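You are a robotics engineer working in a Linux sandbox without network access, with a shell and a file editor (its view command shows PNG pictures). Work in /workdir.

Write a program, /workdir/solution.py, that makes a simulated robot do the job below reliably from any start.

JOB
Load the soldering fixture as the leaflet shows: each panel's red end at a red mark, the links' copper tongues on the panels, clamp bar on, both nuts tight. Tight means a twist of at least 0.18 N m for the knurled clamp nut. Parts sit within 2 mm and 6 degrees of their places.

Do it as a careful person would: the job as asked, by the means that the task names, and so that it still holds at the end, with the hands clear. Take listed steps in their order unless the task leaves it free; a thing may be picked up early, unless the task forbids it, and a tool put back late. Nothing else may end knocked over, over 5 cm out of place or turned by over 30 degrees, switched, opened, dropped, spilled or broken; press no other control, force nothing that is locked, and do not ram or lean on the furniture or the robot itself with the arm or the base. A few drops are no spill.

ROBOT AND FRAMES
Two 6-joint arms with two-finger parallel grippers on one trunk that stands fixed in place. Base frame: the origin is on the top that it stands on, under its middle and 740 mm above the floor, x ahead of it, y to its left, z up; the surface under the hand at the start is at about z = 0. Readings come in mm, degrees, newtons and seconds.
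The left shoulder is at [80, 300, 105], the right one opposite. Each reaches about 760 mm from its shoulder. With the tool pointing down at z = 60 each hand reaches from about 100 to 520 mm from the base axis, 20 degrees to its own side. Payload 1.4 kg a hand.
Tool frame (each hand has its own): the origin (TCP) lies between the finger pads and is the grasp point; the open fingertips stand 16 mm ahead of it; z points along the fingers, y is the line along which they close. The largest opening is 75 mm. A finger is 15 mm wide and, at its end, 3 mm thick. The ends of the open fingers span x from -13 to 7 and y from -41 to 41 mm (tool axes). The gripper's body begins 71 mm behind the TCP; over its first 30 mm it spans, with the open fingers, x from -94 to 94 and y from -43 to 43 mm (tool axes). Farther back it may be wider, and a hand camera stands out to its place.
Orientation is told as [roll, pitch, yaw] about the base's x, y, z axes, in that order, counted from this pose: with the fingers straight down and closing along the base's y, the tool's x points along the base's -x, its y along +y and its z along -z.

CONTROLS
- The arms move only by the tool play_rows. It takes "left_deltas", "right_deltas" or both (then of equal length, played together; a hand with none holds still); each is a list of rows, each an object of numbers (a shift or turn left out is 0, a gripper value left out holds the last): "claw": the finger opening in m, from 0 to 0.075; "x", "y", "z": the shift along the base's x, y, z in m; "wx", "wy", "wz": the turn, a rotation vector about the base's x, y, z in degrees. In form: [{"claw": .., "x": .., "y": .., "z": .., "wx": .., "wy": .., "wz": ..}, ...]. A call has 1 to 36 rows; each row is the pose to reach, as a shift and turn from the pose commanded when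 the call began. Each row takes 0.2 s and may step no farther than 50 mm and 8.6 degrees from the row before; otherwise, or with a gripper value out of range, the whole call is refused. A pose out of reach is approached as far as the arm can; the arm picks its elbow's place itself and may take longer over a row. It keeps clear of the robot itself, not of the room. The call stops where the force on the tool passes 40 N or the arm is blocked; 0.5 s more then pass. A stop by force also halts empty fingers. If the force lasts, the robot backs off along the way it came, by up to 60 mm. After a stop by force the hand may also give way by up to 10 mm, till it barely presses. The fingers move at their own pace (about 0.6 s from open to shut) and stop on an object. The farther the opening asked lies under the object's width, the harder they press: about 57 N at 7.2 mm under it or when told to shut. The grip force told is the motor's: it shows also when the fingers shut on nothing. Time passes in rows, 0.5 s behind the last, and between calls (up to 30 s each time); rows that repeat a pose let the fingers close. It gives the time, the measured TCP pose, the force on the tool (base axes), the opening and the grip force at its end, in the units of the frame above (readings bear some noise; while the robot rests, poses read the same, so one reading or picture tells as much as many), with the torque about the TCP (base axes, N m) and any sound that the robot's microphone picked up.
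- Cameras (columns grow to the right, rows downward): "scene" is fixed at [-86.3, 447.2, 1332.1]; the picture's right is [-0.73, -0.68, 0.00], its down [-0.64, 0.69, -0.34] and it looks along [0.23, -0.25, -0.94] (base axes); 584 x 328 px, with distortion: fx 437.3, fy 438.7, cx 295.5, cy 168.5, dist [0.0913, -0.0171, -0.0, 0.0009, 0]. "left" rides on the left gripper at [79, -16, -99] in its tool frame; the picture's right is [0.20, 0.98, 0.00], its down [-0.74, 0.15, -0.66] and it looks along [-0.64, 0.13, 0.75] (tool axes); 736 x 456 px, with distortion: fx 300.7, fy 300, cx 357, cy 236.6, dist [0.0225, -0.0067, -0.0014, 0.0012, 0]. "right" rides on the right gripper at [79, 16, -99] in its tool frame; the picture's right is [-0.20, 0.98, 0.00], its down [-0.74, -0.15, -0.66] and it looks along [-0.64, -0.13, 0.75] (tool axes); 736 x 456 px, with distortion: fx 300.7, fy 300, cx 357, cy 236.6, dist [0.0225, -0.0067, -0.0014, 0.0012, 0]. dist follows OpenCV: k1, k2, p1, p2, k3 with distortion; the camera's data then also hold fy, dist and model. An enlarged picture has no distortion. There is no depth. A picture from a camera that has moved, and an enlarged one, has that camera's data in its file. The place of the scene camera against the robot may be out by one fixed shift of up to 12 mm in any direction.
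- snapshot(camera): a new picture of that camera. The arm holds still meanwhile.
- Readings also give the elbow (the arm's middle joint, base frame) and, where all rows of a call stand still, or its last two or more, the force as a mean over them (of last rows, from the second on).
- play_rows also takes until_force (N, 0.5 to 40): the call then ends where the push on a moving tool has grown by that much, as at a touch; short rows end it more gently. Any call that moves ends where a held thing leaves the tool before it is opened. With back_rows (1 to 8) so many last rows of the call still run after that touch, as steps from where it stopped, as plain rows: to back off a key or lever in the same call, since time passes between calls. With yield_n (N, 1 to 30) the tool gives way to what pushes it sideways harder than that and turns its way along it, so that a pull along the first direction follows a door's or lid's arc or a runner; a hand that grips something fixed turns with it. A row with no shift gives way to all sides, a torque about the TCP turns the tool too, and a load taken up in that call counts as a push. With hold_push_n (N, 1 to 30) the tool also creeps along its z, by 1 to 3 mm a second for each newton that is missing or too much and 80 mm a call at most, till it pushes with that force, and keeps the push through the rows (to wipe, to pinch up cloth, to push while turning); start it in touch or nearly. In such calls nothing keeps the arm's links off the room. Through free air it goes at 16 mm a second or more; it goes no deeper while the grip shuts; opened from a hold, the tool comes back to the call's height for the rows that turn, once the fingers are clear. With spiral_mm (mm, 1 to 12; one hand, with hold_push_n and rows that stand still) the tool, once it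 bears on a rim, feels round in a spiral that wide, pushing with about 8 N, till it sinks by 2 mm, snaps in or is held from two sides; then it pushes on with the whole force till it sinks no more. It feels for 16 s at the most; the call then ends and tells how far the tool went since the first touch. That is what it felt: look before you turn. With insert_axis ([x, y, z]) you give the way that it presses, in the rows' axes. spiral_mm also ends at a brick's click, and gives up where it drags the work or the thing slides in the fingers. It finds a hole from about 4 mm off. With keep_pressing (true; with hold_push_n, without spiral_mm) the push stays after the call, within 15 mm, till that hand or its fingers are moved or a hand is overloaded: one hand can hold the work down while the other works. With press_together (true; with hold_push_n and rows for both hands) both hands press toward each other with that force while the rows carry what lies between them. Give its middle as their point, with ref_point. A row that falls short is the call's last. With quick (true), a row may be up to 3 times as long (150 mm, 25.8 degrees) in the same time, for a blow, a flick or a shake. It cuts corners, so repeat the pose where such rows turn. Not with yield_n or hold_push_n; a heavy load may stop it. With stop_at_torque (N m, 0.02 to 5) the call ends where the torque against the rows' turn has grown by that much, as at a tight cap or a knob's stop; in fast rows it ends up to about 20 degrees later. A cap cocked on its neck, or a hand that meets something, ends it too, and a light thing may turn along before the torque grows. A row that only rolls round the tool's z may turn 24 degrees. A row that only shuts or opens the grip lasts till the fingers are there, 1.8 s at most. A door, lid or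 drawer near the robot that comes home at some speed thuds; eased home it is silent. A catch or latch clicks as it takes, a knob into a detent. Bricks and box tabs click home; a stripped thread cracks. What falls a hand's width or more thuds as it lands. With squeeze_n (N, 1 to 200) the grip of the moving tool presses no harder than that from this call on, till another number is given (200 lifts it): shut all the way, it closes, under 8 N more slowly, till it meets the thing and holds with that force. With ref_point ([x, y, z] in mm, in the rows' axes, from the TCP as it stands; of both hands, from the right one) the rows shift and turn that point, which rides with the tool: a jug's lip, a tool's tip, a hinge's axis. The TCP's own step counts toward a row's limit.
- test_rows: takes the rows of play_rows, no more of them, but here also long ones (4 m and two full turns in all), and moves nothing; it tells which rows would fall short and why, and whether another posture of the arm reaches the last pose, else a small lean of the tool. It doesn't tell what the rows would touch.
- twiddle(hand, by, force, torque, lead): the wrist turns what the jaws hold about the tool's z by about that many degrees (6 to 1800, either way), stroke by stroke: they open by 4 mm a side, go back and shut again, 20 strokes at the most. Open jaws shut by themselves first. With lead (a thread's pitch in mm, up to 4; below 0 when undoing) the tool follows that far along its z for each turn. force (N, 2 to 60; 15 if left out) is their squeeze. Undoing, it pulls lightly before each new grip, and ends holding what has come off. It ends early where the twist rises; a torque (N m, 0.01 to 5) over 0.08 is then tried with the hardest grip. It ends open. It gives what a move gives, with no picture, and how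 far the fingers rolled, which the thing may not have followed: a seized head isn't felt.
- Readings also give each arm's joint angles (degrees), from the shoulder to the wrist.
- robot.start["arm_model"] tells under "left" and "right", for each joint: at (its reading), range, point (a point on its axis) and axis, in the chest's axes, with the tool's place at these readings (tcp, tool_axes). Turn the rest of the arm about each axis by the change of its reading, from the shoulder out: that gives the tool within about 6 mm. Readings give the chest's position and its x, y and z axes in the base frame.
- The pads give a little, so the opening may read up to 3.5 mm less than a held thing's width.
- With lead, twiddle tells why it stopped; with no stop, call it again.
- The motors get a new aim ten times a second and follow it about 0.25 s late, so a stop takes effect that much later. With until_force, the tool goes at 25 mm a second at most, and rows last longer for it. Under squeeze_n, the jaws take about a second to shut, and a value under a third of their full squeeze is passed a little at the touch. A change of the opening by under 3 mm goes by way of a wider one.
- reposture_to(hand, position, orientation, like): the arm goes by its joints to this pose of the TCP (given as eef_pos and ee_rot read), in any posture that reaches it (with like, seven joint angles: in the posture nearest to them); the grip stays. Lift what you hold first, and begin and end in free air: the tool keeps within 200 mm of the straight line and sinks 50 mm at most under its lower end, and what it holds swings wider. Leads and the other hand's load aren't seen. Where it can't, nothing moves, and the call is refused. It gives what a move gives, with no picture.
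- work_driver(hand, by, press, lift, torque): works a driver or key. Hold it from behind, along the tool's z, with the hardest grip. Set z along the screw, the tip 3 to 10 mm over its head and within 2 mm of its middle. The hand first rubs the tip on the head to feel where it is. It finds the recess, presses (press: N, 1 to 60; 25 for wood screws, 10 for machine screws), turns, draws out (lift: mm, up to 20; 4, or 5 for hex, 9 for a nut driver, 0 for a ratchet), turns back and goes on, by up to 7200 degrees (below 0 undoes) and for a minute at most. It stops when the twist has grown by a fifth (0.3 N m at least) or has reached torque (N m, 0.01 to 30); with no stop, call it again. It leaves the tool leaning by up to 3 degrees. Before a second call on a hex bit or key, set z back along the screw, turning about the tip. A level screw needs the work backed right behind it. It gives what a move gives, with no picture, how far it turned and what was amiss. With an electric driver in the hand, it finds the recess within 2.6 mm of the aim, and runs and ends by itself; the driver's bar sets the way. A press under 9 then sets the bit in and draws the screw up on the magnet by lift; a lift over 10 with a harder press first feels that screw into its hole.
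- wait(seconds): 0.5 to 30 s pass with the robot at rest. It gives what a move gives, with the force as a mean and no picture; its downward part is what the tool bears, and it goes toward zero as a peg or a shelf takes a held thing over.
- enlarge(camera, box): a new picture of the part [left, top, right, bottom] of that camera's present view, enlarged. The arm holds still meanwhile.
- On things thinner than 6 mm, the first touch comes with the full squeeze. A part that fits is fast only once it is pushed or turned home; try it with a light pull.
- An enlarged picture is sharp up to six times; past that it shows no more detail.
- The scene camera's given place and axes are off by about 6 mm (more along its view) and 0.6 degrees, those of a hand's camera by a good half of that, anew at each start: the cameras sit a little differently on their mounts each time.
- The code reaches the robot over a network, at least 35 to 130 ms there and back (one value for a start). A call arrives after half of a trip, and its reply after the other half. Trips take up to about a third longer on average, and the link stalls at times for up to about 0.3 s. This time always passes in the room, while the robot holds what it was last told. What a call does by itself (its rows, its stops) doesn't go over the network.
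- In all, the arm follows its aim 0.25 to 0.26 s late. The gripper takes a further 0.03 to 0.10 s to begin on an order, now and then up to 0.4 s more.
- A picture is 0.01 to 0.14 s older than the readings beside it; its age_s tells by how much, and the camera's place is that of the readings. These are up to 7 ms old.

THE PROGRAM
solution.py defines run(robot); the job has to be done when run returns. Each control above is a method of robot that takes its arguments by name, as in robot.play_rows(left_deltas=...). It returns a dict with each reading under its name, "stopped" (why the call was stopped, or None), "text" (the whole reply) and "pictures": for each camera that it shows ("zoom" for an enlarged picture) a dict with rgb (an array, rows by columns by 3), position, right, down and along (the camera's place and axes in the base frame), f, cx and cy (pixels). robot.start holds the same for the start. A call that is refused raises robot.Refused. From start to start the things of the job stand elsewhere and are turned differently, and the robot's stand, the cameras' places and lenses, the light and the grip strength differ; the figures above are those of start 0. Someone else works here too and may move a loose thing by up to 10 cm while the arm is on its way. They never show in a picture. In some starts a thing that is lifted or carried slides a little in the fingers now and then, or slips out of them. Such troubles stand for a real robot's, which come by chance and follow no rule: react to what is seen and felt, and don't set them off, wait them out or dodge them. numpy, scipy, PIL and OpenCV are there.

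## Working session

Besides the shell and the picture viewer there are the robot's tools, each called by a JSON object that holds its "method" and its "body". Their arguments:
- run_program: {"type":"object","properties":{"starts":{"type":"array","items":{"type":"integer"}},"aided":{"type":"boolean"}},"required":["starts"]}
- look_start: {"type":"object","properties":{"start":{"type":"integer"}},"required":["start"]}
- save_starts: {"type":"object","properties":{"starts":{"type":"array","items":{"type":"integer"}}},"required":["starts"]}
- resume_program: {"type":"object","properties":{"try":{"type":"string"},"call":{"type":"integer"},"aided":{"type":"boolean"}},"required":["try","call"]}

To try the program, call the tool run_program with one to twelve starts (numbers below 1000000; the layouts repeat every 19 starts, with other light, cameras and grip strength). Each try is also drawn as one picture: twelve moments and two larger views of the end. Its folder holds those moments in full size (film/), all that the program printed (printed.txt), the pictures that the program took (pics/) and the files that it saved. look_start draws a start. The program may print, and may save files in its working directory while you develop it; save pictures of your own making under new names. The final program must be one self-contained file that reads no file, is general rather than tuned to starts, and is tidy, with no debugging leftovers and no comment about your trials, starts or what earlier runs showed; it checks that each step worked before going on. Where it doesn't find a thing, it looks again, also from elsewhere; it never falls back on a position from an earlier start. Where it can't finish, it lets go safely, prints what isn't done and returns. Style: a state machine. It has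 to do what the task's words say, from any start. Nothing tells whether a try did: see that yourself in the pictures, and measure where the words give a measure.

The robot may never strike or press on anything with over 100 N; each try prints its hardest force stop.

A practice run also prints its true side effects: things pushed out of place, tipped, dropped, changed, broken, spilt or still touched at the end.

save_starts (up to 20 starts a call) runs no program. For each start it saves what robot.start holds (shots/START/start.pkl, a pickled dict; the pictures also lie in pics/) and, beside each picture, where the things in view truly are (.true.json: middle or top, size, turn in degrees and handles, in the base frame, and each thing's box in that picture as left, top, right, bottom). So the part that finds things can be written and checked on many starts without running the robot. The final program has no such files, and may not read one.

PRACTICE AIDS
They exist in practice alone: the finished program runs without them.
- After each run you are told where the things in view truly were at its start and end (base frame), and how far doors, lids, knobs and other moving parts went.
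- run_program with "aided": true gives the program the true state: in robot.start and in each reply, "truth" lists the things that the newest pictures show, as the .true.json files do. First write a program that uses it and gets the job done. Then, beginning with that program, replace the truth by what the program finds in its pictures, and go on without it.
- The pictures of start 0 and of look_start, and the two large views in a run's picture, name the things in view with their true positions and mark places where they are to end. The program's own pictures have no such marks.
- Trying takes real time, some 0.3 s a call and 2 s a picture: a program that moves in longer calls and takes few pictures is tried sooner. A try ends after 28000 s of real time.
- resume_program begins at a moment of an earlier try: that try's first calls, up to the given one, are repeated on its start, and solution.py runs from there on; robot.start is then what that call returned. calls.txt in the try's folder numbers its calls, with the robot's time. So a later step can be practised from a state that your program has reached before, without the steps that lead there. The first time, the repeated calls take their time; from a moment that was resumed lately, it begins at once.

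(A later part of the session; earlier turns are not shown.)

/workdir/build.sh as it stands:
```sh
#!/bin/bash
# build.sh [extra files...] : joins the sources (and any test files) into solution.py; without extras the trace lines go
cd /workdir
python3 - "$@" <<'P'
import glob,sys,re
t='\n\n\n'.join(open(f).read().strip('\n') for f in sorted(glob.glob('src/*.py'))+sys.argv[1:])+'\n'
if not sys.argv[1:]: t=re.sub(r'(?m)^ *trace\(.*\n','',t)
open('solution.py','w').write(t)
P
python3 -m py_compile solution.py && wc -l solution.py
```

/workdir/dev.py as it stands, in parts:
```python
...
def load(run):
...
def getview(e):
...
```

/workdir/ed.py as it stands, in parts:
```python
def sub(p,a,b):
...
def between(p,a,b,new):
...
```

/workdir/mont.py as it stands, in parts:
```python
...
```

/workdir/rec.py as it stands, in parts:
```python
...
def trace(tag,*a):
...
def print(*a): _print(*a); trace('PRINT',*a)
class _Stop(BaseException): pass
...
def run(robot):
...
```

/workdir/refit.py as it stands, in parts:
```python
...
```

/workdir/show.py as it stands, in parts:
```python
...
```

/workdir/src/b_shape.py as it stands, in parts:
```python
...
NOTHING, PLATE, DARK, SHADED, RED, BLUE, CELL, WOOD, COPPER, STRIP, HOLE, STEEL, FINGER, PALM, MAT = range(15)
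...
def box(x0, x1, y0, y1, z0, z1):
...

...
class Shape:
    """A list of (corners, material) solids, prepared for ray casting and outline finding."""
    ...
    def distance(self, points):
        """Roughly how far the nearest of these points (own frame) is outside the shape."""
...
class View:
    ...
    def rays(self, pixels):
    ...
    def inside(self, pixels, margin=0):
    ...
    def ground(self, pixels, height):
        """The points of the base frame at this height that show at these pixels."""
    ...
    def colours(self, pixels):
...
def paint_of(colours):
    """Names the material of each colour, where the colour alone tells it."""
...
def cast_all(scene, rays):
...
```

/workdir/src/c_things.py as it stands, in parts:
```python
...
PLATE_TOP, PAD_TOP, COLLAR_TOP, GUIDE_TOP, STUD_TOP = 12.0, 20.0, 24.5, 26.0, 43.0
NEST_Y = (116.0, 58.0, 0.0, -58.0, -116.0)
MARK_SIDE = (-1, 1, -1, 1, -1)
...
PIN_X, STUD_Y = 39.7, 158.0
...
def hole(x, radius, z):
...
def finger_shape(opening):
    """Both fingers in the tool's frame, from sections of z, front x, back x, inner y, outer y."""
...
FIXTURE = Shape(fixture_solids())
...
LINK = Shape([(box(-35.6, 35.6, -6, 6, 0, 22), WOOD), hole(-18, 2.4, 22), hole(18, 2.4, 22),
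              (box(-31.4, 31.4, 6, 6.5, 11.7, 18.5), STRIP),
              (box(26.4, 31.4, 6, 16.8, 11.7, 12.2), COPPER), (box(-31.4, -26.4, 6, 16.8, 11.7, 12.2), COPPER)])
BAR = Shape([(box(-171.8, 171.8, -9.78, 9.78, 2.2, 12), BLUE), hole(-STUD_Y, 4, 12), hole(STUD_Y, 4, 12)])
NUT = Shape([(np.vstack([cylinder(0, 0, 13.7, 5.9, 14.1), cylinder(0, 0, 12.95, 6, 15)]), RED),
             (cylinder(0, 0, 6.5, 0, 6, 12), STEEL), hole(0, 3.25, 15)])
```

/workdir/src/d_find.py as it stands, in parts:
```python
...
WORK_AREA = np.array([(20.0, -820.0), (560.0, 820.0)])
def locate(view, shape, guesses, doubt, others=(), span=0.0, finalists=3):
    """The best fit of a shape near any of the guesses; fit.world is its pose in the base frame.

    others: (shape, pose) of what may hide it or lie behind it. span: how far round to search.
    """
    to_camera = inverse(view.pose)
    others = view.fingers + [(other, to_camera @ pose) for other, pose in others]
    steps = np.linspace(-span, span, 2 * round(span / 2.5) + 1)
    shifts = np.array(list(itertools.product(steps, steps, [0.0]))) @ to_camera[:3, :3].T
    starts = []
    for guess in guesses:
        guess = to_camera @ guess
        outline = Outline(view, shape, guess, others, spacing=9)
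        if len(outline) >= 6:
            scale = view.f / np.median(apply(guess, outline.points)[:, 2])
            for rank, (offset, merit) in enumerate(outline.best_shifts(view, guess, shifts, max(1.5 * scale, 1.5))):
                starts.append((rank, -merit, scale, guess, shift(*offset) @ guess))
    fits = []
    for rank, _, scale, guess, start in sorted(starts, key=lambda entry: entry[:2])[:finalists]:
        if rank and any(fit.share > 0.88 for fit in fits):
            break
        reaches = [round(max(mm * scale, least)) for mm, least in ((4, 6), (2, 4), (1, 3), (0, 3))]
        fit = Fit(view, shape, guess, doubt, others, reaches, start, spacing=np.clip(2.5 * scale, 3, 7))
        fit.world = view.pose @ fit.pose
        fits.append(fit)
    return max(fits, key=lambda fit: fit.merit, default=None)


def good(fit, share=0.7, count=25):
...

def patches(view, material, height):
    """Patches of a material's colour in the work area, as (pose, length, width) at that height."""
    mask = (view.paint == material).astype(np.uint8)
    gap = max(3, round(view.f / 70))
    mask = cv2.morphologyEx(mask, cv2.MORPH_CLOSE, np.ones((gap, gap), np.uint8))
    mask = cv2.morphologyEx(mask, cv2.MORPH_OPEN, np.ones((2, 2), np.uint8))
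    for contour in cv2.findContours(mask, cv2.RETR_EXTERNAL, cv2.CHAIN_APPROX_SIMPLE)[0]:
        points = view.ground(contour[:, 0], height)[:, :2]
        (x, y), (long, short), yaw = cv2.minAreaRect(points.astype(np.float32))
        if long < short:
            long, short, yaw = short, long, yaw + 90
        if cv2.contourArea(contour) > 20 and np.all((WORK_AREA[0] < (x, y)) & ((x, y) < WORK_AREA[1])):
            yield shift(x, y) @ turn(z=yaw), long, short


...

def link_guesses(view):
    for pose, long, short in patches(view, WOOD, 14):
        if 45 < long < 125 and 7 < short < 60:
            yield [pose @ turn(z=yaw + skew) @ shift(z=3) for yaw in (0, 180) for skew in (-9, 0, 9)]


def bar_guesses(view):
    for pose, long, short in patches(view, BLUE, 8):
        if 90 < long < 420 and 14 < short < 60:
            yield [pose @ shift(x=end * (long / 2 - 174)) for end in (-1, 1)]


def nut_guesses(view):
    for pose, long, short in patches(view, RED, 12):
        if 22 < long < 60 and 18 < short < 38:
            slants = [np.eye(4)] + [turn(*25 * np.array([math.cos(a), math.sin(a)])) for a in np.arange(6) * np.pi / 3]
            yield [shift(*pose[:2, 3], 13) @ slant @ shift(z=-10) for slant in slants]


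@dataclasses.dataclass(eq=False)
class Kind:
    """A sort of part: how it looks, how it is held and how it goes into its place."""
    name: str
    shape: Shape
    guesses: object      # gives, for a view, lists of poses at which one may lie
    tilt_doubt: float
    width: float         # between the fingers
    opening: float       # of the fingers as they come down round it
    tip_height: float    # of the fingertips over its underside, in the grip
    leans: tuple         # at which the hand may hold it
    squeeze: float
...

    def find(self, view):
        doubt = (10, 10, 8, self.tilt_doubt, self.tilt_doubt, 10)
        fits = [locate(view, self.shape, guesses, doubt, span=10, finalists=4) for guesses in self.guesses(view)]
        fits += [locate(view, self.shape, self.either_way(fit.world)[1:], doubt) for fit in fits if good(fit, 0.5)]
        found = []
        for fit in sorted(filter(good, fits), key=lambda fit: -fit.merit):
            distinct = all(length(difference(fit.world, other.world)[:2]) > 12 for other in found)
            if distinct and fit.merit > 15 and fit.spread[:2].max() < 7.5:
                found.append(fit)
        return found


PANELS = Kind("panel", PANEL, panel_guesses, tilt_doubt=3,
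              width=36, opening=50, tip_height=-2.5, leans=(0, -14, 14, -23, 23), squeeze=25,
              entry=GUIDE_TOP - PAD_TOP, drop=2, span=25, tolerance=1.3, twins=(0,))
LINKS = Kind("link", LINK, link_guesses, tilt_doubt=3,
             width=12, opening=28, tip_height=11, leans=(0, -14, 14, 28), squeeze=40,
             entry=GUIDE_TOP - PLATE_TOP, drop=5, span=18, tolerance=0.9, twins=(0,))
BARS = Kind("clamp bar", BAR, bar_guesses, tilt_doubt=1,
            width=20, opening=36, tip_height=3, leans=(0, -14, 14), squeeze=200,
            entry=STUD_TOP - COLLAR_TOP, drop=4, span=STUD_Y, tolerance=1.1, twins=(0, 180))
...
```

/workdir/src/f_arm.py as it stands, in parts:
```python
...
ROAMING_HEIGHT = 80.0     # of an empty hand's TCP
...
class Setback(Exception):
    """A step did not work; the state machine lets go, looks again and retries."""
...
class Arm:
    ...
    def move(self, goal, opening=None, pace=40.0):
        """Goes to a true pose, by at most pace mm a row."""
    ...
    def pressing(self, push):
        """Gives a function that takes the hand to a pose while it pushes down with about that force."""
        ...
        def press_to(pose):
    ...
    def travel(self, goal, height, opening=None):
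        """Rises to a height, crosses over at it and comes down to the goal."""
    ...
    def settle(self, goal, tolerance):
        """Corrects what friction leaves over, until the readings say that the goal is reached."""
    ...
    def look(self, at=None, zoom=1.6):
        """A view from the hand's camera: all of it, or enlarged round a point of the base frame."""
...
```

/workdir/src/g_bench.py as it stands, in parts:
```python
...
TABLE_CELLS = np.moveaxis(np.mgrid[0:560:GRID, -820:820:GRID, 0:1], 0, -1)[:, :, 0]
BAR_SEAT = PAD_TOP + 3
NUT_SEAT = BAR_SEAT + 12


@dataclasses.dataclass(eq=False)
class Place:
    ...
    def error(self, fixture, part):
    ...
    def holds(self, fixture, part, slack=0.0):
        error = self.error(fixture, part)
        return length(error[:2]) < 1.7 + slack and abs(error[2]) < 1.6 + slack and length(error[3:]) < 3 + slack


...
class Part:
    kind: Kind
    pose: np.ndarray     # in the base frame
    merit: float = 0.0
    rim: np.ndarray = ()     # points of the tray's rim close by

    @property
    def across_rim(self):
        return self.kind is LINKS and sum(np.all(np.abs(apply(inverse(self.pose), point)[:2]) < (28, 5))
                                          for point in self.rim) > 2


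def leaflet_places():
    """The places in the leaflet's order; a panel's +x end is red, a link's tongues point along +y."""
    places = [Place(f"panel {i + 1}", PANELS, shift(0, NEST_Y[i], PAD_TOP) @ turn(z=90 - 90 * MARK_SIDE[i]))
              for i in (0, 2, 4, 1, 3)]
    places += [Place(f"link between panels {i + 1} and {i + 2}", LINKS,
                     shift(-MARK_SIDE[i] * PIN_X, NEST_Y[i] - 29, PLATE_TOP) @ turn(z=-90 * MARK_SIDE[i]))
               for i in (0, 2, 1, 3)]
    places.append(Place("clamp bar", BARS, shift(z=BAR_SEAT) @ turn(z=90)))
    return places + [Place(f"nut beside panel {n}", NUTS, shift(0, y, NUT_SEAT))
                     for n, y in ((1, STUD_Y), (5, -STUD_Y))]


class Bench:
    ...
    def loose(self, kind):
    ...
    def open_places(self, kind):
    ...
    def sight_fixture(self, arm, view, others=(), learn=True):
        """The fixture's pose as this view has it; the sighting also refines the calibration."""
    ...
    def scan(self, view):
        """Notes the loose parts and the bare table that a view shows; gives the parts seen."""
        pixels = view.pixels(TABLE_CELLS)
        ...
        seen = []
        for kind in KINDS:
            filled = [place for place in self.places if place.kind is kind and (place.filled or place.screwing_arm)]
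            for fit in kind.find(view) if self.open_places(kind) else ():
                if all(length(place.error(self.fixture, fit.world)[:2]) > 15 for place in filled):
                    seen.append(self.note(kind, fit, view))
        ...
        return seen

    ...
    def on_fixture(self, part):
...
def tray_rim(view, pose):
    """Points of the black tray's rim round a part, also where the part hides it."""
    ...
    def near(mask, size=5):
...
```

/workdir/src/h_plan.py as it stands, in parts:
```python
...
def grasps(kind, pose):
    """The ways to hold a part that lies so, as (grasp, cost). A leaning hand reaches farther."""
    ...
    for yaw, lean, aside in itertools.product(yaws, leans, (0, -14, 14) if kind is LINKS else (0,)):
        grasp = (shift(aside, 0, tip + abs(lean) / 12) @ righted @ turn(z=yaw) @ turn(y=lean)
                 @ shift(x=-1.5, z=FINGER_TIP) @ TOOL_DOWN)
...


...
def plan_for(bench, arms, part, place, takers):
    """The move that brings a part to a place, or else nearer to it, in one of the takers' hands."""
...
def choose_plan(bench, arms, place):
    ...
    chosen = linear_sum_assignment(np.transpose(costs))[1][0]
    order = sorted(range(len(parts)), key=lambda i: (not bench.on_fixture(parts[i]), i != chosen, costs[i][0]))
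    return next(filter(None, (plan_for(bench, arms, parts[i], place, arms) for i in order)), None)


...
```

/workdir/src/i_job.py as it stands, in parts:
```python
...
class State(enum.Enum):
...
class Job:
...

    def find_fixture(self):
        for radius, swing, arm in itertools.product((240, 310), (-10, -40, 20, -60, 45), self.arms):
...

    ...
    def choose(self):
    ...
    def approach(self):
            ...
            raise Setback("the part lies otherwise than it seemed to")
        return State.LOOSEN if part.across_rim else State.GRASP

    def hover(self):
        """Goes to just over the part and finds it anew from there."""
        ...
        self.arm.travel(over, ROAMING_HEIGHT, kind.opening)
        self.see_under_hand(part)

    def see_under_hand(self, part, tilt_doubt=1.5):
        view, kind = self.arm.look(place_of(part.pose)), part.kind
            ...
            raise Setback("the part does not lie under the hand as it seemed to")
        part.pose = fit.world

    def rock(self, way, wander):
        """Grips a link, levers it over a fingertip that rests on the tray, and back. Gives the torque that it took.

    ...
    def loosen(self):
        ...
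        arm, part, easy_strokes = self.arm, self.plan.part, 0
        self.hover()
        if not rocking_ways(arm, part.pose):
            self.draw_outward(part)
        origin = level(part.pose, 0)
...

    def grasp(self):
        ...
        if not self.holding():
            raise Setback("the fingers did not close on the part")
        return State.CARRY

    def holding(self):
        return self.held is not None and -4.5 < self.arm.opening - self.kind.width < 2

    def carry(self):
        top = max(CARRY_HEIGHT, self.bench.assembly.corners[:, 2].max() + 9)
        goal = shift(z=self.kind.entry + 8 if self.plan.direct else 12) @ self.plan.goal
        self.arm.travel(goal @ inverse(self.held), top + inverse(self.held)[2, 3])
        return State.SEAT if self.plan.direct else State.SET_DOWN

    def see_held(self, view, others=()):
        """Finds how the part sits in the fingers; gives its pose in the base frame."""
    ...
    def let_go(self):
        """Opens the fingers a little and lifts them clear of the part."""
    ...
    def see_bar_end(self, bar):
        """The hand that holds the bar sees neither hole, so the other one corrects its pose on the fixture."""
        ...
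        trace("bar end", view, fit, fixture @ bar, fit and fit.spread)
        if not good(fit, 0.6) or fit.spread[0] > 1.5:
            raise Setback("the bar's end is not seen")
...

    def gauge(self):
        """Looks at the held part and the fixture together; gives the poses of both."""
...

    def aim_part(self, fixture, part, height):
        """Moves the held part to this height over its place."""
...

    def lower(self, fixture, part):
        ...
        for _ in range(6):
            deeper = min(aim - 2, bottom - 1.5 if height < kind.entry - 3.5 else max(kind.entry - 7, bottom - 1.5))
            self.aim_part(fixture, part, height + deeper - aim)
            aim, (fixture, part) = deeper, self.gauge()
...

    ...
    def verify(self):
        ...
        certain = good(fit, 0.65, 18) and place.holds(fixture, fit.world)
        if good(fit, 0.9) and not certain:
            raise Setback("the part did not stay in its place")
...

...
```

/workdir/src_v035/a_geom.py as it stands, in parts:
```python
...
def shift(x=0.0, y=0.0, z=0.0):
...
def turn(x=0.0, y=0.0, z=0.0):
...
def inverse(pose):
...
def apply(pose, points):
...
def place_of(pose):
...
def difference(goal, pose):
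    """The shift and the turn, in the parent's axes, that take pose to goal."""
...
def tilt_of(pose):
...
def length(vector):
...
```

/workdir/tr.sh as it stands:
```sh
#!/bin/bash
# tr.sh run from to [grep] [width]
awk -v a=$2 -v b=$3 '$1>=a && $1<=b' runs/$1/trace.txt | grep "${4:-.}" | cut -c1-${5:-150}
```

View /workdir/view/m.png

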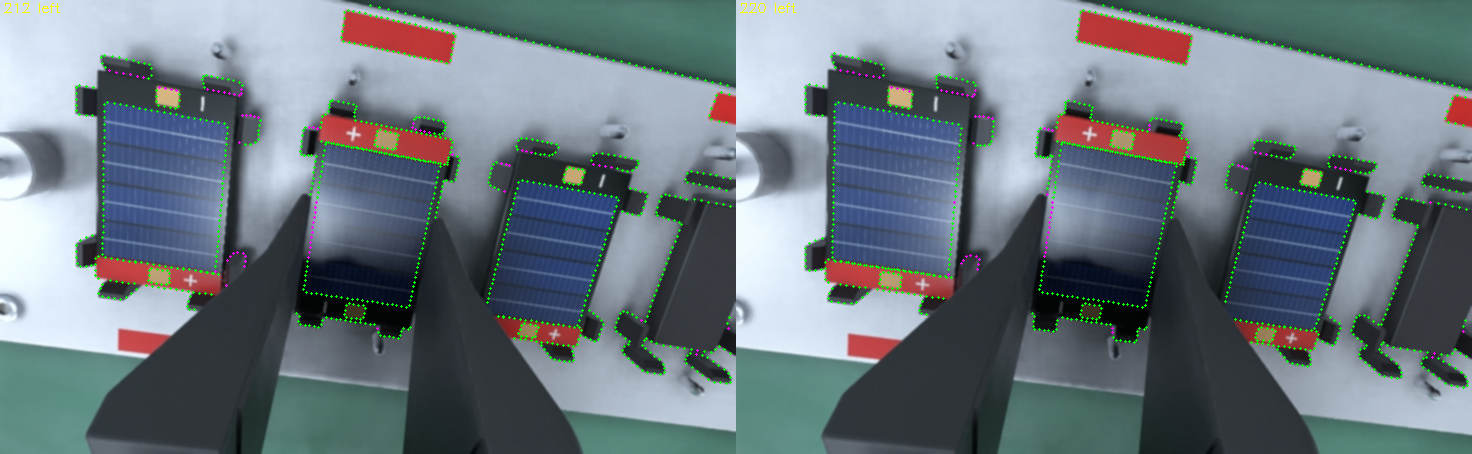

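```bash
cd /workdir && python3 - <<'E'
from ed import *
sub('c_things.py','''BAR = Shape([(box(-171.8, 171.8, -9.78, 9.78, 2.2, 12), BLUE), hole(-STUD_Y, 4, 12), hole(STUD_Y, 4, 12)])
''','''BAR = Shape([(box(-171.8, 171.8, -9.9, 9.9, 2.2, 12), BLUE)])
# Seen from nearly straight above, the bar's glossy sides mirror their surroundings, and only its top is blue.
BAR_FROM_ABOVE = Shape([(np.vstack([box(-171.8, 171.8, -9.9, 9.9, 11.9, 12), box(-171.8, 171.8, -8, 8, 2.2, 3)]), BLUE)])
''')
sub('d_find.py','''    to_camera = inverse(view.pose)
''','''    to_camera = inverse(view.pose)
    if shape is BAR and guesses:
        _, aside, above = apply(inverse(guesses[0]), place_of(view.pose))
        shape = BAR_FROM_ABOVE if abs(aside) < 8 + 0.19 * above else BAR
''')
between('d_find.py','def patches(','def find_fixture','''def patch_outlines(view, material, height):
    """The outlines of the patches of a material's colour in the work area, as they would lie at that height."""
    mask = (view.paint == material).astype(np.uint8)
    gap = max(3, round(view.f / 70))
    mask = cv2.morphologyEx(mask, cv2.MORPH_CLOSE, np.ones((gap, gap), np.uint8))
    mask = cv2.morphologyEx(mask, cv2.MORPH_OPEN, np.ones((2, 2), np.uint8))
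    for contour in cv2.findContours(mask, cv2.RETR_EXTERNAL, cv2.CHAIN_APPROX_SIMPLE)[0]:
        points = view.ground(contour[:, 0], height)[:, :2].astype(np.float32)
        middle = cv2.minAreaRect(points)[0]
        if cv2.contourArea(contour) > 20 and np.all((WORK_AREA[0] < middle) & (middle < WORK_AREA[1])):
            yield points


def rectangle_round(points):
    (x, y), (long, short), yaw = cv2.minAreaRect(points)
    return shift(x, y) @ turn(z=yaw if long > short else yaw + 90), max(long, short), min(long, short)


def patches(view, material, height):
    """The same patches, as (pose, length, width)."""
    return map(rectangle_round, patch_outlines(view, material, height))


''')
between('d_find.py','def link_guesses(','@dataclasses','''def link_guesses(view):
    for outline in patch_outlines(view, WOOD, 14):
        pose, long, short = rectangle_round(outline)
        if 45 < long < 125 and 7 < short < 60:
            yield [pose @ turn(z=yaw + skew) @ shift(z=3) for yaw in (0, 180) for skew in (-9, 0, 9)]
        if 125 < long + short < 280:     # links that touch: one may lie along each straight side
            corners = cv2.approxPolyDP(outline, 3.0, True)[:, 0]
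            for a, b in zip(corners, np.roll(corners, 1, axis=0)):
                if length(b - a) > 45:
                    side = shift(*(a + b) / 2, 3) @ turn(z=math.degrees(math.atan2(*(b - a)[::-1])))
                    yield [side @ shift(end * (length(b - a) / 2 - 36), inward) @ turn(z=yaw)
                           for end in (-1, 1) for inward in (-8, 8) for yaw in (0, 180)]


def bar_guesses(view):
    for height in (0, BAR_SEAT):
        for pose, long, short in patches(view, BLUE, height + 8):
            if 90 < long < 420 and 14 < short < 60:
                yield [pose @ shift(end * (long / 2 - 174), 0, height) for end in (-1, 1)]


def nut_guesses(view):
    slants = [np.eye(4)] + [turn(*25 * np.array([math.cos(a), math.sin(a)])) for a in np.arange(6) * np.pi / 3]
    for pose, long, short in patches(view, RED, 12):
        if 22 < long < 70 and 18 < short < 40:
            for x in (0,) if long < 44 else (15 - long / 2, 0, long / 2 - 15):
                yield [shift(*apply(pose, (x, 0, 13))) @ slant @ shift(z=-10) for slant in slants]


''')
sub('g_bench.py','''BAR_SEAT = PAD_TOP + 3
NUT_SEAT = BAR_SEAT + 12
''','')
sub('c_things.py','''NEST_Y = (116''','''BAR_SEAT = PAD_TOP + 3
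NUT_SEAT = BAR_SEAT + 12
NEST_Y = (116''')
sub('d_find.py','''    def find(self, view):
        doubt = (10, 10, 8, self.tilt_doubt, self.tilt_doubt, 10)
        fits = [locate(view, self.shape, guesses, doubt, span=10, finalists=4) for guesses in self.guesses(view)]
''','''    def find(self, view, expected=()):
        """The fits of all that the view shows, found by their colour or at the expected poses."""
        doubt = (10, 10, 8, self.tilt_doubt, self.tilt_doubt, 10)
        fits = [locate(view, self.shape, guesses, doubt, span=10, finalists=4)
                for guesses in itertools.chain(self.guesses(view), ([pose] for pose in expected))]
''')
sub('g_bench.py','''            for fit in kind.find(view) if self.open_places(kind) else ():
''','''            for fit in kind.find(view, [part.pose for part in self.loose(kind)]) if self.open_places(kind) else ():
''')
sub('g_bench.py','abs(error[2]) < 1.6 + slack','-4 < error[2] < 1.6 + slack')
between('g_bench.py','''    def across_rim(self):''','''def leaflet_places''','''    def across_rim(self):
        """Whether this is a link that stands level, though the tray's rim runs on at both its sides."""
        if self.kind is not LINKS or tilt_of(self.pose) > 6 or not len(self.rim):
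            return False
        x, y, _ = apply(inverse(self.pose), self.rim).T
        return any(all(np.sum((abs(x - hole_x) < 11) & (abs(y - side) < 4)) > 2 for side in (-10, 0, 10))
                   for hole_x in (-18, 18))


''')
sub('i_job.py','if good(fit, 0.9) and not certain:','if good(fit, 0.9) and not place.holds(fixture, fit.world, slack=1.0):')
sub('i_job.py','if not good(fit, 0.6) or fit.spread[0] > 1.5:','if not good(fit, 0.45, 20) or fit.spread[0] > 1.5:')
sub('i_job.py','''            deeper = min(aim - 2, bottom - 1.5 if height < kind.entry - 3.5 else max(kind.entry - 7, bottom - 1.5))
''','''            entered = height + kind.span * math.radians(abs(place.error(fixture, part)[4])) < kind.entry - 3.5
            deeper = min(aim - 2, bottom - 1.5 if entered else max(kind.entry - 8, bottom - 1.5))
''')
sub('h_plan.py','shift(aside, 0, tip + abs(lean) / 12)','shift(aside - max(lean, 0) / 4.5, 0, tip + abs(lean) / 12)')
E
cat > t5.py <<'E'
from dev import *
for kind,pl in ((PANELS,leaflet_places()[0]),(LINKS,leaflet_places()[5])):
    fs=finger_shape(kind.width+.01)
    P=np.vstack([fs.corners[e[0]]+np.linspace(0,1,25)[:,None]*(fs.corners[e[1]]-fs.corners[e[0]]) for e in fs.edges])
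    for g,c in list(grasps(kind,shift(z=16)))[:5 if kind is PANELS else 12]:
        h=next(h for h in np.arange(-5,9,.5) if FIXTURE.distance(apply(shift(z=h)@pl.pose@g,P))>0)
        print(kind.name,round(np.degrees(np.arcsin(g[2,0]))),c,h,end='; ')
import collections
# across_rim on earlier views, from the approach pictures
for d in sorted(glob.glob('runs/023*')+glob.glob('runs/03[89]*')):
    st,log=pickle.load(open(d+'/log.pkl','rb'));C=collections.defaultdict(str)
    for n,e in enumerate(log):
        for tag,pose,args,vp in e[4]:
            if 'seen link' in tag and length(pose[:3,3])<215:
                v=getview(e);v.pose=vp;W=vp@pose;p=Part(LINKS,W,0,tray_rim(v,W))
                C[tuple((W[:2,3]/30).round().astype(int)*30)]+='X' if p.across_rim else '.'
    print('\n',d[5:],{tuple(map(int,k)):x for k,x in C.items() if 'X' in x or '023' in d},end='')
E
python3 t5.py; echo; python3 refit.py BAR held,verify,bar,pregrasp 038 039
```

```text
panel 0 0.0 -5.0; panel -14 7.0 -5.0; panel 14 7.0 -5.0; panel -23 11.5 -4.5; panel 23 11.5 -5.0; link 0 0.0 -5.0; link 0 5.6 3.5; link 0 5.6 3.5; link -14 7.0 -5.0; link -14 12.6 3.5; link -14 12.6 2.5; link 14 7.0 -5.0; link 14 12.6 2.5; link 14 12.6 2.5; link 28 14.0 -3.5; link 28 19.6 2.5; link 28 19.6 1.5; 
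 023_start16 {(150, -450): 'X'}
 023_start5 {(150, -330): '.', (240, -360): '.'}
 023_start9 {(210, -510): 'X', (180, -450): '.'}
 038_start19 {}
 038_start20 {}
 038_start21 {}
 038_start22 {}
 039_start23 {}
 039_start25 {}
 039_start26 {}
 039_start40 {}
038_start19 []
038_start20 pregrasp 2 [1. 1. 1.] held 14 [1. 1. 1.] bar 13 [0.02 0.9  0.9 ] verify 1 [1. 1. 1.] [('b', 533)]
038_start21 []
038_start22 pregrasp 1 [1. 1. 1.] held 9 [1. 1. 1.] bar 9 [0.9  0.9  0.91] verify 1 [1. 1. 1.] []
039_start23 []
039_start25 pregrasp 11 [0.9  0.93 1.  ] []
039_start26 pregrasp 3 [1. 1. 1.] held 31 [0.89 1.   1.  ] bar 30 [0.63 0.76 0.92] verify 1 [1. 1. 1.] [('b', 348), ('b', 351), ('b', 354), ('b', 357), ('b', 360), ('b', 363)]
039_start40 pregrasp 1 [1. 1. 1.] held 13 [0.98 1.   1.  ] bar 13 [0.86 0.89 0.9 ] verify 1 [1. 1. 1.] []
```

```bash
cd /workdir && ./tr.sh 038_start20 530 534 "fixture\|bar end"; cat > t5.py <<'E'
from dev import *
for d in sorted(glob.glob('runs/023*')+glob.glob('runs/039_start23')):
    st,log=pickle.load(open(d+'/log.pkl','rb'))
    for n,e in enumerate(log):
        for tag,pose,args,vp in e[4]:
            if ('seen link' in tag or tag=='pregrasp' and args[0]=='LINK') and length(pose[:3,3])<215 and n<275:
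                v=getview(e);v.pose=vp;W=vp@pose;p=Part(LINKS,W,0,tray_rim(v,W))
                if len(p.rim):
                    x,y,_=apply(inverse(W),p.rim).T
                    print(d[5:],n,W[:3,3].round(),round(tilt_of(W),1),p.across_rim,[[int(np.sum((abs(x-h)<11)&(abs(y-s)<4))) for s in (-10,0,10)] for h in (-18,18)],[np.unique(x[abs(y-s)<1.2].round()).astype(int).tolist()[:6] for s in (-10,0,10)])
E
python3 t5.py
```

```text
530 fixture v529 (263.3 -191.7 -1.0 y-0.1 t0.3) sh0.82 n470 m266 d[ 0.1 -0.2 -1. -0.1 0.3 -0.1]
531 fixture v530 (263.3 -191.4 -0.2 y0.0 t0.2) sh0.86 n561 m373 d[ 0. 0.1 -0.2 0.1 0.1 -0. ]
531 bar end v530 (264.4 -190.4 38.8 y90.1 t0.4) sh0.96 n68 m61 d[-0.2 0.3 0. 0. -0.1 0. ] [1. 0.1 0.7 0.5 0.4 0.1]
533 fixture v532 (263.3 -191.5 -0.8 y-0.1 t0.2) sh0.82 n476 m270 d[ 0.1 -0. -0.8 0.1 0.2 -0.1]
534 fixture v533 (263.4 -191.3 -0.2 y0.0 t0.2) sh0.81 n535 m279 d[ 0.2 0.1 -0.2 0.1 0.1 0. ]
534 bar end v533 (264.9 -186.5 38.7 y90.1 t0.4) sh0.11 n8 m-126 d[ 4. 0. -0. 0. 0. 0.] [1.3 0.4 0.8 0.5 0.5 0.1]
023_start16 54 [ 152. -437.    9.] 2.9 True [[0, 0, 0], [8, 8, 8]] [[20, 22], [20, 22], [20, 22]]
023_start16 68 [ 152. -438.    8.] 1.9 True [[0, 0, 0], [8, 8, 8]] [[20, 22], [20, 22], [20, 22]]
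023_start5 56 [ 159. -341.    9.] 3.1 False [[11, 0, 0], [0, 4, 11]] [[-2, 0, 2], [4, 6, 8], [11, 13, 14, 15]]
023_start5 60 [ 160. -341.    7.] 1.5 False [[0, 24, 1], [0, 0, 10]] [[], [-31, -29, -27, -25, -23, -21], [9, 11, 13]]
023_start9 25 [ 198. -501.    5.] 2.2 True [[0, 0, 0], [8, 9, 8]] [[15, 17], [16, 18], [15, 17]]
023_start9 25 [ 173. -455.    5.] 1.4 False [[0, 0, 0], [0, 0, 0]] [[], [], []]
023_start9 27 [ 198. -502.    5.] 1.3 False [[0, 0, 0], [4, 8, 0]] [[15, 17], [14, 16], []]
039_start23 186 [ 167. -454.    3.] 1.4 False [[0, 0, 0], [0, 0, 0]] [[], [-46, -44], [-39, -37, -36, -34]]
039_start23 210 [ 167. -454.    2.] 1.3 False [[0, 0, 0], [0, 0, 0]] [[], [-49, -47, -46, -44], [-38, -37, -36, -34]]
039_start23 231 [ 213. -343.    8.] 1.3 False [[0, 0, 6], [0, 0, 0]] [[], [-4], [-8, -6]]
039_start23 235 [ 213. -343.    8.] 0.9 False [[0, 0, 7], [0, 0, 0]] [[], [], [-8]]
039_start23 239 [ 213. -342.    8.] 1.5 False [[0, 0, 0], [0, 0, 0]] [[], [], []]
039_start23 241 [ 272. -291.    7.] 1.2 False [[0, 0, 0], [0, 0, 0]] [[45, 47], [43, 45, 47], []]
039_start23 269 [ 293. -446.    8.] 1.9 False [[25, 0, 0], [0, 28, 0]] [[-34, -32, -30, -28, -26, -25], [6, 8, 10, 12, 14, 16], []]
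039_start23 271 [ 293. -446.    7.] 1.1 False [[6, 22, 0], [0, 0, 0]] [[-40, -36, -34, -32, -30, -28], [-18, -16, -14, -12, -10, -8], []]
```

```bash
cd /workdir && python3 - <<'E'
from ed import *
between('g_bench.py','''
    @property
    def across_rim(self):''','''def leaflet_places''','''    jammed: bool = False     # on that rim


''')
sub('i_job.py','return State.LOOSEN if part.across_rim else State.GRASP','return State.LOOSEN if part.jammed else State.GRASP')
sub('i_job.py','''        self.see_under_hand(part)

''','''        return self.see_under_hand(part)

''')
sub('i_job.py','''        part.pose = fit.world

    def rock(''','''        part.pose = fit.world
        return view

    def rock(''')
sub('i_job.py','''        self.hover()
        goal = part.pose @ grasp
''','''        before = self.hover()
        goal = part.pose @ grasp
''')
sub('i_job.py','''            raise Setback("the fingers did not close on the part")
        return State.CARRY
''','''            raise Setback("the fingers did not close on the part")
        if kind is LINKS:
            arm.move(shift(z=9) @ goal, pace=6)
            part.jammed = tray_follows(before, arm.look(place_of(part.pose)), part.pose, arm.pose @ self.held)
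        if part.jammed:
            arm.move(goal, pace=4)
            self.let_go()
            self.place.setbacks += 2
            return State.CHOOSE
        return State.CARRY
''')
sub('h_plan.py','key=lambda i: (not bench.on_fixture(parts[i]), i != chosen, costs[i][0]))','''
                   key=lambda i: (not bench.on_fixture(parts[i]), parts[i].jammed, i != chosen, costs[i][0]))''')
sub('h_plan.py','sorted(range(len(parts)), \n','sorted(range(len(parts)),\n')
open('/workdir/src/g_bench.py','a').write('''

def tray_follows(before, after, link, lifted):
    """Whether the edge between tray and mat has moved with a link between two views of it."""
    cells = np.moveaxis(np.mgrid[-45:46:1.5, -45:46:1.5, 6:7], 0, -1)[:, :, 0]
    samples, hidden = [], np.zeros(cells.shape[:2], np.uint8)
    for view, tray, held in ((before, link, link), (after, link, lifted), (after, lifted, lifted)):
        pixels = view.pixels(apply(tray, cells))
        depth, _ = cast_all(view.fingers + [(LINK, inverse(view.pose) @ held)], view.rays(pixels.reshape(-1, 2)))
        hidden |= np.isfinite(depth).reshape(hidden.shape) | ~view.inside(pixels)
        samples.append(paint_of(view.colours(pixels)) == MAT)
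    shown = cv2.dilate(hidden, np.ones((5, 5), np.uint8)) == 0
    if_resting, if_following = (np.sum((sample != samples[0]) & shown) for sample in samples[1:])
    trace("follows", if_resting, if_following, shown.sum())
    return bool(if_resting > 2 * if_following + 12)
''')
between('i_job.py','''    def gauge(self):''','''    def aim_part''','''    def gauge(self, second_look=True):
        """Looks at the held part and the fixture together; gives the poses of both."""
        arm, bench = self.arm, self.bench
        if second_look:
            with contextlib.suppress(Setback):
                return self.gauge(second_look=False)
        view = arm.look(place_of(arm.pose @ self.held))
        fixture = bench.sight_fixture(arm, view, [(self.kind.shape, arm.pose @ self.held)])
        part = self.see_held(view, [(bench.assembly, fixture)])
        if self.kind is BARS:
            part = fixture @ self.see_bar_end(inverse(fixture) @ part)
            self.held = inverse(arm.pose) @ part
        return fixture, part

''')
E
python3 - <<'E'
import pickle
for r in ('023_start9','023_start16','023_start5','039_start25'):
    ck=pickle.load(open(f'/workdir/runs/{r}/ck.pkl','rb'));print(r,[(k,v[0]) for k,v in ck.items()][:4],[(k,v[0]) for k,v in ck.items() if 550<k<600])
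E
diff <(sed -n '/def rock(/,/def grasp(/p' src_v035/i_job.py) /dev/null | head -70; ls; ls runs | tail -30 | tr '\n' ' '; ls runs/033*
```

```text
023_start9 [(24, 'CHOOSE'), (30, 'CARRY')] []
023_start16 [(40, 'CHOOSE'), (71, 'CARRY')] []
023_start5 [(52, 'CHOOSE'), (64, 'CARRY')] []
039_start25 [(36, 'CHOOSE'), (77, 'CARRY'), (80, 'SEAT'), (88, 'CHOOSE')] [(567, 'INSPECT'), (570, 'CHOOSE'), (584, 'CHOOSE'), (599, 'CHOOSE')]
1,40d0
<     def rock(self, way, wander):
<         """Grips a link, levers it over a fingertip that rests on the tray, and back. Gives the torque that it took.
< 
<         wander: how it has moved with the tray so far; the rocking draws it back.
<         """
<         arm, over = self.arm, shift(z=3) @ wander @ way[0]
<         pushed = [shift(z=-10) @ wander @ pose for pose in way]
<         arm.settle(over, 2.0)
<         arm.press_along([over, pushed[0]])
<         arm.set_opening(0, squeeze_n=200)
<         if not -4.5 < arm.opening - LINKS.width < 7:
<             raise Setback("the fingers did not close on the link")
<         for step in range(1, len(way)):
<             arm.press_along(pushed[step - 1:step + 1])
<             torque = abs((arm.torque - np.cross(arm.pose[:3, 2] * FINGER_TIP / 1000, arm.force)) @ arm.pose[:3, 0])
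<             if torque > ROCKING_TORQUE:
<                 break
<         trace("rocked", step, torque, arm.force, arm.opening, difference(pushed[step], arm.pose)[:3])
<         arm.press_along([pushed[step]] + [shift(z=-16) @ pose for pose in way[step - 1::-1]] + [way[0]] * 2)
<         arm.set_opening(LINKS.width + 12)
<         return torque
< 
<     def loosen(self):
<         """A link that lies across the tray's rim may be jammed on it: rocks it until it gives easily."""
<         arm, part, middle = self.arm, self.plan.part, shift(z=LINKS.height / 2)
<         grasp, start, directions = rocking_grip(arm, part.pose)
<         ways, easy_strokes = [rocking_way(part.pose, grasp, start, direction) for direction in directions], 0
<         trace("rocking", grasp, start, directions)
<         for stroke, way in zip(range(48), itertools.cycle(ways)):
<             if stroke == 0:
<                 arm.travel(way[0] @ shift(z=-LINKS.height - 10), ROAMING_HEIGHT, LINKS.opening)
<             self.see_under_hand(part, rolls=(0, directions[0] * start, directions[0] * (start + 12)))
<             if easy_strokes == 2:
<                 arm.move(arm.pose @ shift(z=-LINKS.height - 10))
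<                 return State.GRASP
<             wander = level(part.pose @ middle, 0) @ inverse(level(way[0] @ inverse(grasp) @ middle, 0))
<             easy_strokes = easy_strokes + 1 if self.rock(way, wander) < 0.4 * ROCKING_TORQUE else 0
<         raise Setback("the link is jammed on the tray's rim")
< 
<     def grasp(self):
__pycache__
build.sh
cfg.py
cfg_loosen.py
dev.py
ed.py
lib0.py
mont.py
pics
rd.py
rec.py
refit.py
runs
sb.sh
shots
show.py
solution.py
src
src_v035
start0
t1.py
t2.py
t3.py
t4.py
t5.py
t_bias.py
t_c.py
t_cal.py
t_cal2.py
t_cal3.py
t_conv.py
t_find.py
t_fing.py
t_fix.py
t_fixall.py
t_job.py
t_k2.py
t_kin.py
t_links.py
t_p2.py
t_parts.py
t_plan.py
t_rect.py
t_refit.py
t_refit2.py
t_refit3.py
t_refit4.py
t_rim.py
t_step.py
t_steps.py
tr.sh
view
x_body.py
x_survey.py
021_start0 022_start0 022_start1 022_start4 022_start5 023_start16 023_start5 023_start9 024_start9 025_start9 026_start9 027_start9 028_start9 029_start9 030_start9 031_start9 032_start5 033_start16 034_start5 035_start5 036_start5 037_start5 038_start19 038_start20 038_start21 038_start22 039_start23 039_start25 039_start26 039_start40 calls.txt
ck.pkl
film
film.png
log.pkl
pics
printed.txt
solution.py
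start.pkl
trace.txt
```

```bash
cd /workdir && sed -n '/^CFG/,/development recorder/p' runs/023_start9/solution.py; sed -n '/def rock(/,/def grasp(/p;/^def rocking/,/^def stroke_start/p;/def press_along/,/def swivel/p' runs/033_start16/solution.py
```

```text
CFG=dict(stop='state.name=="CARRY"')
def _choose(self):
    self.place=self.bench.places[5]
    t=[t for t in REC.start['truth'] if 'link' in t['name'] and t['foot_top_z'][0]==5][0]
    part=min(self.bench.loose(LINKS),key=lambda p:length(p.pose[:2,3]-t['centre'][:2]))
    self.plan=plan_for(self.bench,self.arms,part,self.place,self.arms); trace('plan',self.plan)
    return State.APPROACH
Job.choose=_choose


# ---- development recorder ----
    def press_along(self, poses):
        """Moves the soft arm's aim from the first pose through the others, whatever holds the hand back."""
        start, *rest = map(self.as_read, poses)
        stopped = self.play(steps_along(start, rest), quick=True)["stopped"]
        if stopped:
            raise Setback(f"the {self.side} arm was stopped: {stopped}")

    def swivel(self, axis, goal, opening):
def rocking_grip(arm, link):
    """A grip with the fingertips level with a link's underside, and the angles to which it can be rocked."""
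    options = []
    for lean, yaw in itertools.product((0, 14, 28, 40), (0, 180)):
        grasp = shift(z=lean / 12) @ turn(z=yaw) @ turn(y=lean) @ shift(z=FINGER_TIP) @ TOOL_DOWN
        angles = [angle for angle in (ROCKING_ANGLE, -ROCKING_ANGLE)
                  if all(arm.can_reach(link @ turn(x=share * angle) @ grasp) for share in (-0.25, 0.5, 1))]
        options.append((grasp, angles))
    return max(options, key=lambda option: len(option[1]))


def stroke_start(arm, nut):
    def rock(self, link, origin, grasp, angle, push):
        """Levers a link over a fingertip that rests on the tray, and back. Gives the torque that it took.

        It is rocked about where it lay at first, so that the tray does not wander.
        """
        arm, fingertip = self.arm, shift(y=-math.copysign(LINKS.width / 2 + 2, angle))
        over, on_floor = link @ grasp, shift(z=-10) @ link @ grasp
        way = [shift(z=-push) @ origin @ fingertip @ turn(x=angle * step / 7) @ inverse(fingertip) @ grasp
               for step in range(-2, 8)]
        arm.settle(over, 1.5)
        arm.press_along([over, on_floor])
        arm.set_opening(0, squeeze_n=200)
        arm.press_along([on_floor] + way[2:])
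        torque = abs(arm.torque @ link[:3, 0])
        trace("rocked", angle, push, torque, arm.force, arm.opening, difference(way[-1], arm.pose)[:3])
        arm.press_along(way[::-1])
        arm.set_opening(LINKS.opening)
        arm.press_along(way[:2] + [origin @ grasp])
        return torque

    def loosen(self):
        """A link that lies across the tray's rim may be jammed on it: rocks it until it gives easily."""
        arm, part = self.arm, self.plan.part
        grasp, angles = rocking_grip(arm, part.pose)
        arm.travel(shift(z=LINKS.height + 7) @ part.pose @ grasp, ROAMING_HEIGHT, LINKS.opening)
        self.see_under_hand(part, tilt_doubt=6)
        origin, pushes = level(part.pose, TRAY_FLOOR + 2), dict.fromkeys(angles, 4.0)
        for angle in itertools.islice(itertools.cycle(angles), 40):
            torque = self.rock(level(part.pose, TRAY_FLOOR + 2), origin, grasp, angle, pushes[angle])
            self.see_under_hand(part, tilt_doubt=6)
            if torque < ROCKING_TORQUE / 4:
                arm.move(shift(z=LINKS.height + 7) @ arm.pose)
                return State.GRASP
            pushes[angle] = min(pushes[angle] + 12 * (ROCKING_TORQUE - torque), 20)
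        raise Setback("the link is jammed on the tray's rim")

    def grasp(self):
```

```bash
cd /workdir && cat > cfg.py <<'E'
CFG=dict(resume=[('023_start9',24),('023_start5',52),('023_start16',40),('039_start25',36)],stop='state.name in ("SEAT","SET_DOWN","RECOVER")')
def _T(arm,*names,near=None):
    T=[t for t in arm.readings.get('truth',[]) if any(n in t['name'] for n in names) and ('link' not in t['name'] or length(np.subtract(t['centre'][:2],near[:2,3]))<25)]
    trace('    T',*['| %d %d %d y%d t%d z%d-%d'%(*t['centre'],t['yaw'],t['tilt'],*t['foot_top_z']) for t in T])
_suh=Job.see_under_hand
def _suh2(job,*a,**k):
    v=_suh(job,*a,**k); _T(job.arm,'tray','link',near=job.plan.part.pose); return v
Job.see_under_hand=_suh2
def _choose(self):
    self.place=self.bench.places[5]
    t=[t for t in REC.start['truth'] if 'link' in t['name'] and t['foot_top_z'][0]==5][0]
    part=min(self.bench.loose(LINKS),key=lambda p:length(p.pose[:2,3]-t['centre'][:2]))
    self.plan=plan_for(self.bench,self.arms,part,self.place,self.arms); trace('plan',self.plan)
    if self.place.setbacks>4: raise _Stop()
    return State.APPROACH
def test(job,state):
    if 'truth' in REC.start:
        Job.choose=_choose; return job.run(state)
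    job.place=job.bench.places[9]; job.choose(); job.approach(); arm=job.arm; part=job.plan.part
    for x,push in ((0,6),(0,14),(140,6),(140,14)):
        top=part.pose@shift(x,0,9)@job.plan.grasp
        arm.travel(shift(z=6)@top,ROAMING_HEIGHT,6); arm.settle(shift(z=3)@top,1.5); arm.look(); _T(arm,'bar')
        with arm.pressing(push) as press_to:
            for dx in (0,0,0,5,10,15,20):
                press_to(shift(x=dx)@top); trace('drag',dx,arm.force,difference(arm.pose,top)[:3])
        arm.move(shift(z=25)@arm.pose); job.bench.scan(arm.look()); _T(arm,'bar')
E
./build.sh cfg.py rec.py
```

```text
2032 solution.py
```

{"method": "resume_program", "body": {"try": "039_start25", "call": 36, "aided": true}}

```text
start 25: the program ran to its end; ended at 135 s after 93 calls; force stops 0; side effects: none; picture: runs/040_start25/film.png
truly, at the start (base frame, mm): red-tipped solar panel middle [81.0, 550.0, 17.0], turned -52.0 degrees; red-tipped solar panel middle [137.0, 477.0, 17.0], turned 128.0 degrees; red-tipped solar panel middle [131.0, 589.0, 17.0], turned 128.0 degrees; red-tipped solar panel middle [187.0, 516.0, 17.0], turned -52.0 degrees; red-tipped solar panel middle [210.0, 591.0, 17.0], turned -52.0 degrees; tab link middle [183.0, -114.0, 15.0], turned 90.0 degrees; tab link middle [169.0, -206.0, 15.0], turned -85.0 degrees; tab link middle [214.0, 9.0, 11.0], turned 7.0 degrees; tab link middle [224.0, -202.0, 15.0], turned -85.0 degrees; clamp bar middle [352.0, 237.0, 6.0], turned -95.0 degrees; knurled clamp nut middle [283.0, -131.0, 12.0], turned -49.0 degrees; knurled clamp nut middle [380.0, -141.0, 8.0], turned 17.0 degrees; leaflet middle [559.0, 92.0, 133.0], turned -85.0 degrees; black parts tray middle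 [222.0, -149.0, 5.0], turned -85.0 degrees; panel rest middle [159.0, 552.0, 8.0], turned -52.0 degrees
truly, at the end (base frame, mm): red-tipped solar panel middle [81.0, 550.0, 17.0], turned -52.0 degrees; red-tipped solar panel middle [137.0, 477.0, 17.0], turned 128.0 degrees; red-tipped solar panel middle [165.0, 591.0, 12.0], turned 127.0 degrees; red-tipped solar panel middle [188.0, 516.0, 17.0], turned -52.0 degrees; red-tipped solar panel middle [211.0, 591.0, 17.0], turned -52.0 degrees; tab link middle [183.0, -114.0, 15.0], turned 90.0 degrees; tab link middle [169.0, -206.0, 15.0], turned -85.0 degrees; tab link middle [214.0, 9.0, 11.0], turned 7.0 degrees; tab link middle [224.0, -202.0, 15.0], turned -85.0 degrees; clamp bar middle [352.0, 237.0, 6.0], turned -95.0 degrees; knurled clamp nut middle [283.0, -131.0, 12.0], turned -49.0 degrees; knurled clamp nut middle [380.0, -141.0, 8.0], turned 17.0 degrees; panel rest middle [160.0, 552.0, 8.0], turned -52.0 degrees; black parts tray middle [222.0, -149.0, 5.0], turned -85.0 degrees
real s 115 cpu 4 calls 129
```

{"method": "resume_program", "body": {"try": "023_start9", "call": 24, "aided": true}}

```text
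start 9: the program ran to its end; ended at 69 s after 14 calls; force stops 0; side effects: sf link3 is still touched; picture: runs/041_start9/film.png
truly, at the start (base frame, mm): red-tipped solar panel middle [273.0, 257.0, 17.0], turned -91.0 degrees; red-tipped solar panel middle [272.0, 165.0, 17.0], turned 89.0 degrees; red-tipped solar panel middle [337.0, 257.0, 17.0], turned 89.0 degrees; red-tipped solar panel middle [336.0, 165.0, 17.0], turned -91.0 degrees; red-tipped solar panel middle [401.0, 210.0, 17.0], turned -91.0 degrees; tab link middle [177.0, -347.0, 15.0], turned -94.0 degrees; tab link middle [169.0, -452.0, 15.0], turned -94.0 degrees; tab link middle [283.0, -337.0, 15.0], turned -9.0 degrees; tab link middle [204.0, -501.0, 16.0], turned 86.0 degrees; clamp bar middle [368.0, -188.0, 6.0], turned 90.0 degrees; knurled clamp nut middle [377.0, -415.0, 8.0], turned 28.0 degrees; knurled clamp nut middle [303.0, -510.0, 12.0], turned -5.0 degrees; panel rest middle [337.0, 211.0, 8.0], turned -91.0 degrees; leaflet middle [540.0, -123.0, 133.0], turned -93.0 degrees; black parts tray middle [230.0, -404.0, 5.0], turned -94.0 degrees
truly, at the end (base frame, mm): red-tipped solar panel middle [273.0, 257.0, 17.0], turned -91.0 degrees; red-tipped solar panel middle [272.0, 165.0, 17.0], turned 89.0 degrees; red-tipped solar panel middle [337.0, 257.0, 17.0], turned 89.0 degrees; red-tipped solar panel middle [336.0, 165.0, 17.0], turned -91.0 degrees; red-tipped solar panel middle [401.0, 210.0, 17.0], turned -91.0 degrees; tab link middle [323.0, -164.0, 40.0], turned 84.0 degrees; tab link middle [328.0, -50.0, 41.0], turned 89.0 degrees; tab link middle [294.0, 3.0, 45.0], turned -90.0 degrees; clamp bar middle [368.0, -188.0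, 6.0], turned 90.0 degrees; knurled clamp nut middle [377.0, -415.0, 8.0], turned 28.0 degrees; knurled clamp nut middle [191.0, -6.0, 45.0], turned -165.0 degrees; black parts tray middle [276.0, -95.0, 33.0], turned 90.0 degrees; panel rest middle [337.0, 211.0, 8.0], turned -91.0 degrees; leaflet middle [576.0, 111.0, 133.0], turned -101.0 degrees
real s 40 cpu 1 calls 38
```

```bash
cd /workdir && cut -c1-150 runs/041_start9/trace.txt | tail -16; python3 show.py 041_start9 2 1 r $(python3 -c "
import pickle
st,log=pickle.load(open('runs/041_start9/log.pkl','rb'));print(*[i for i,e in enumerate(log) if e[0]=='enlarge'])")
```

```text
24 STATE CHOOSE
25 plan right (199.2 -501.4 3.9 y-93.7 t0.8)->(301.3 -3.1 12.0 y90.3 t0.0) lean0 True c5
25 STATE APPROACH
27   seen link v2 (173.1 -454.6 5.0 y85.8 t1.3) sh1.00 n96 m96
27   seen link v2 (197.6 -501.2 5.5 y-93.9 t1.9) sh0.98 n99 m95
27   seen nut v2 (302.5 -511.9 2.9 y0.9 t7.5) sh0.98 n53 m51
28 approach [-1.6 0.2 1.6] right (197.6 -501.2 5.5 y-93.9 t1.9)->(301.3 -3.1 12.0 y90.3 t0.0) lean0 True c3
28 STATE GRASP
30 pregrasp v5 (197.7 -501.7 4.5 y-93.9 t1.2) sh1.00 n110 m110 d[ 0.5 0.2 -1. -0.7 0. -0. ]
30     T | 204 -501 16 y86 t0 z5-27 | 230 -404 5 y-94 t0 z0-10
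31 at grasp [ 0. -0.8 -0.3 -0.2 0.3 -0.1] [-0.2 0.2 1.7]
32 closed 11.20 [ 0.3 -1.1 0.9 -0.3 0.5 0.1] [-0.7 1.6 0.6] 39.20
34 follows 32 10 1992
34 STATE CARRY
38 PRINT real s 40 cpu 1 calls 38
```

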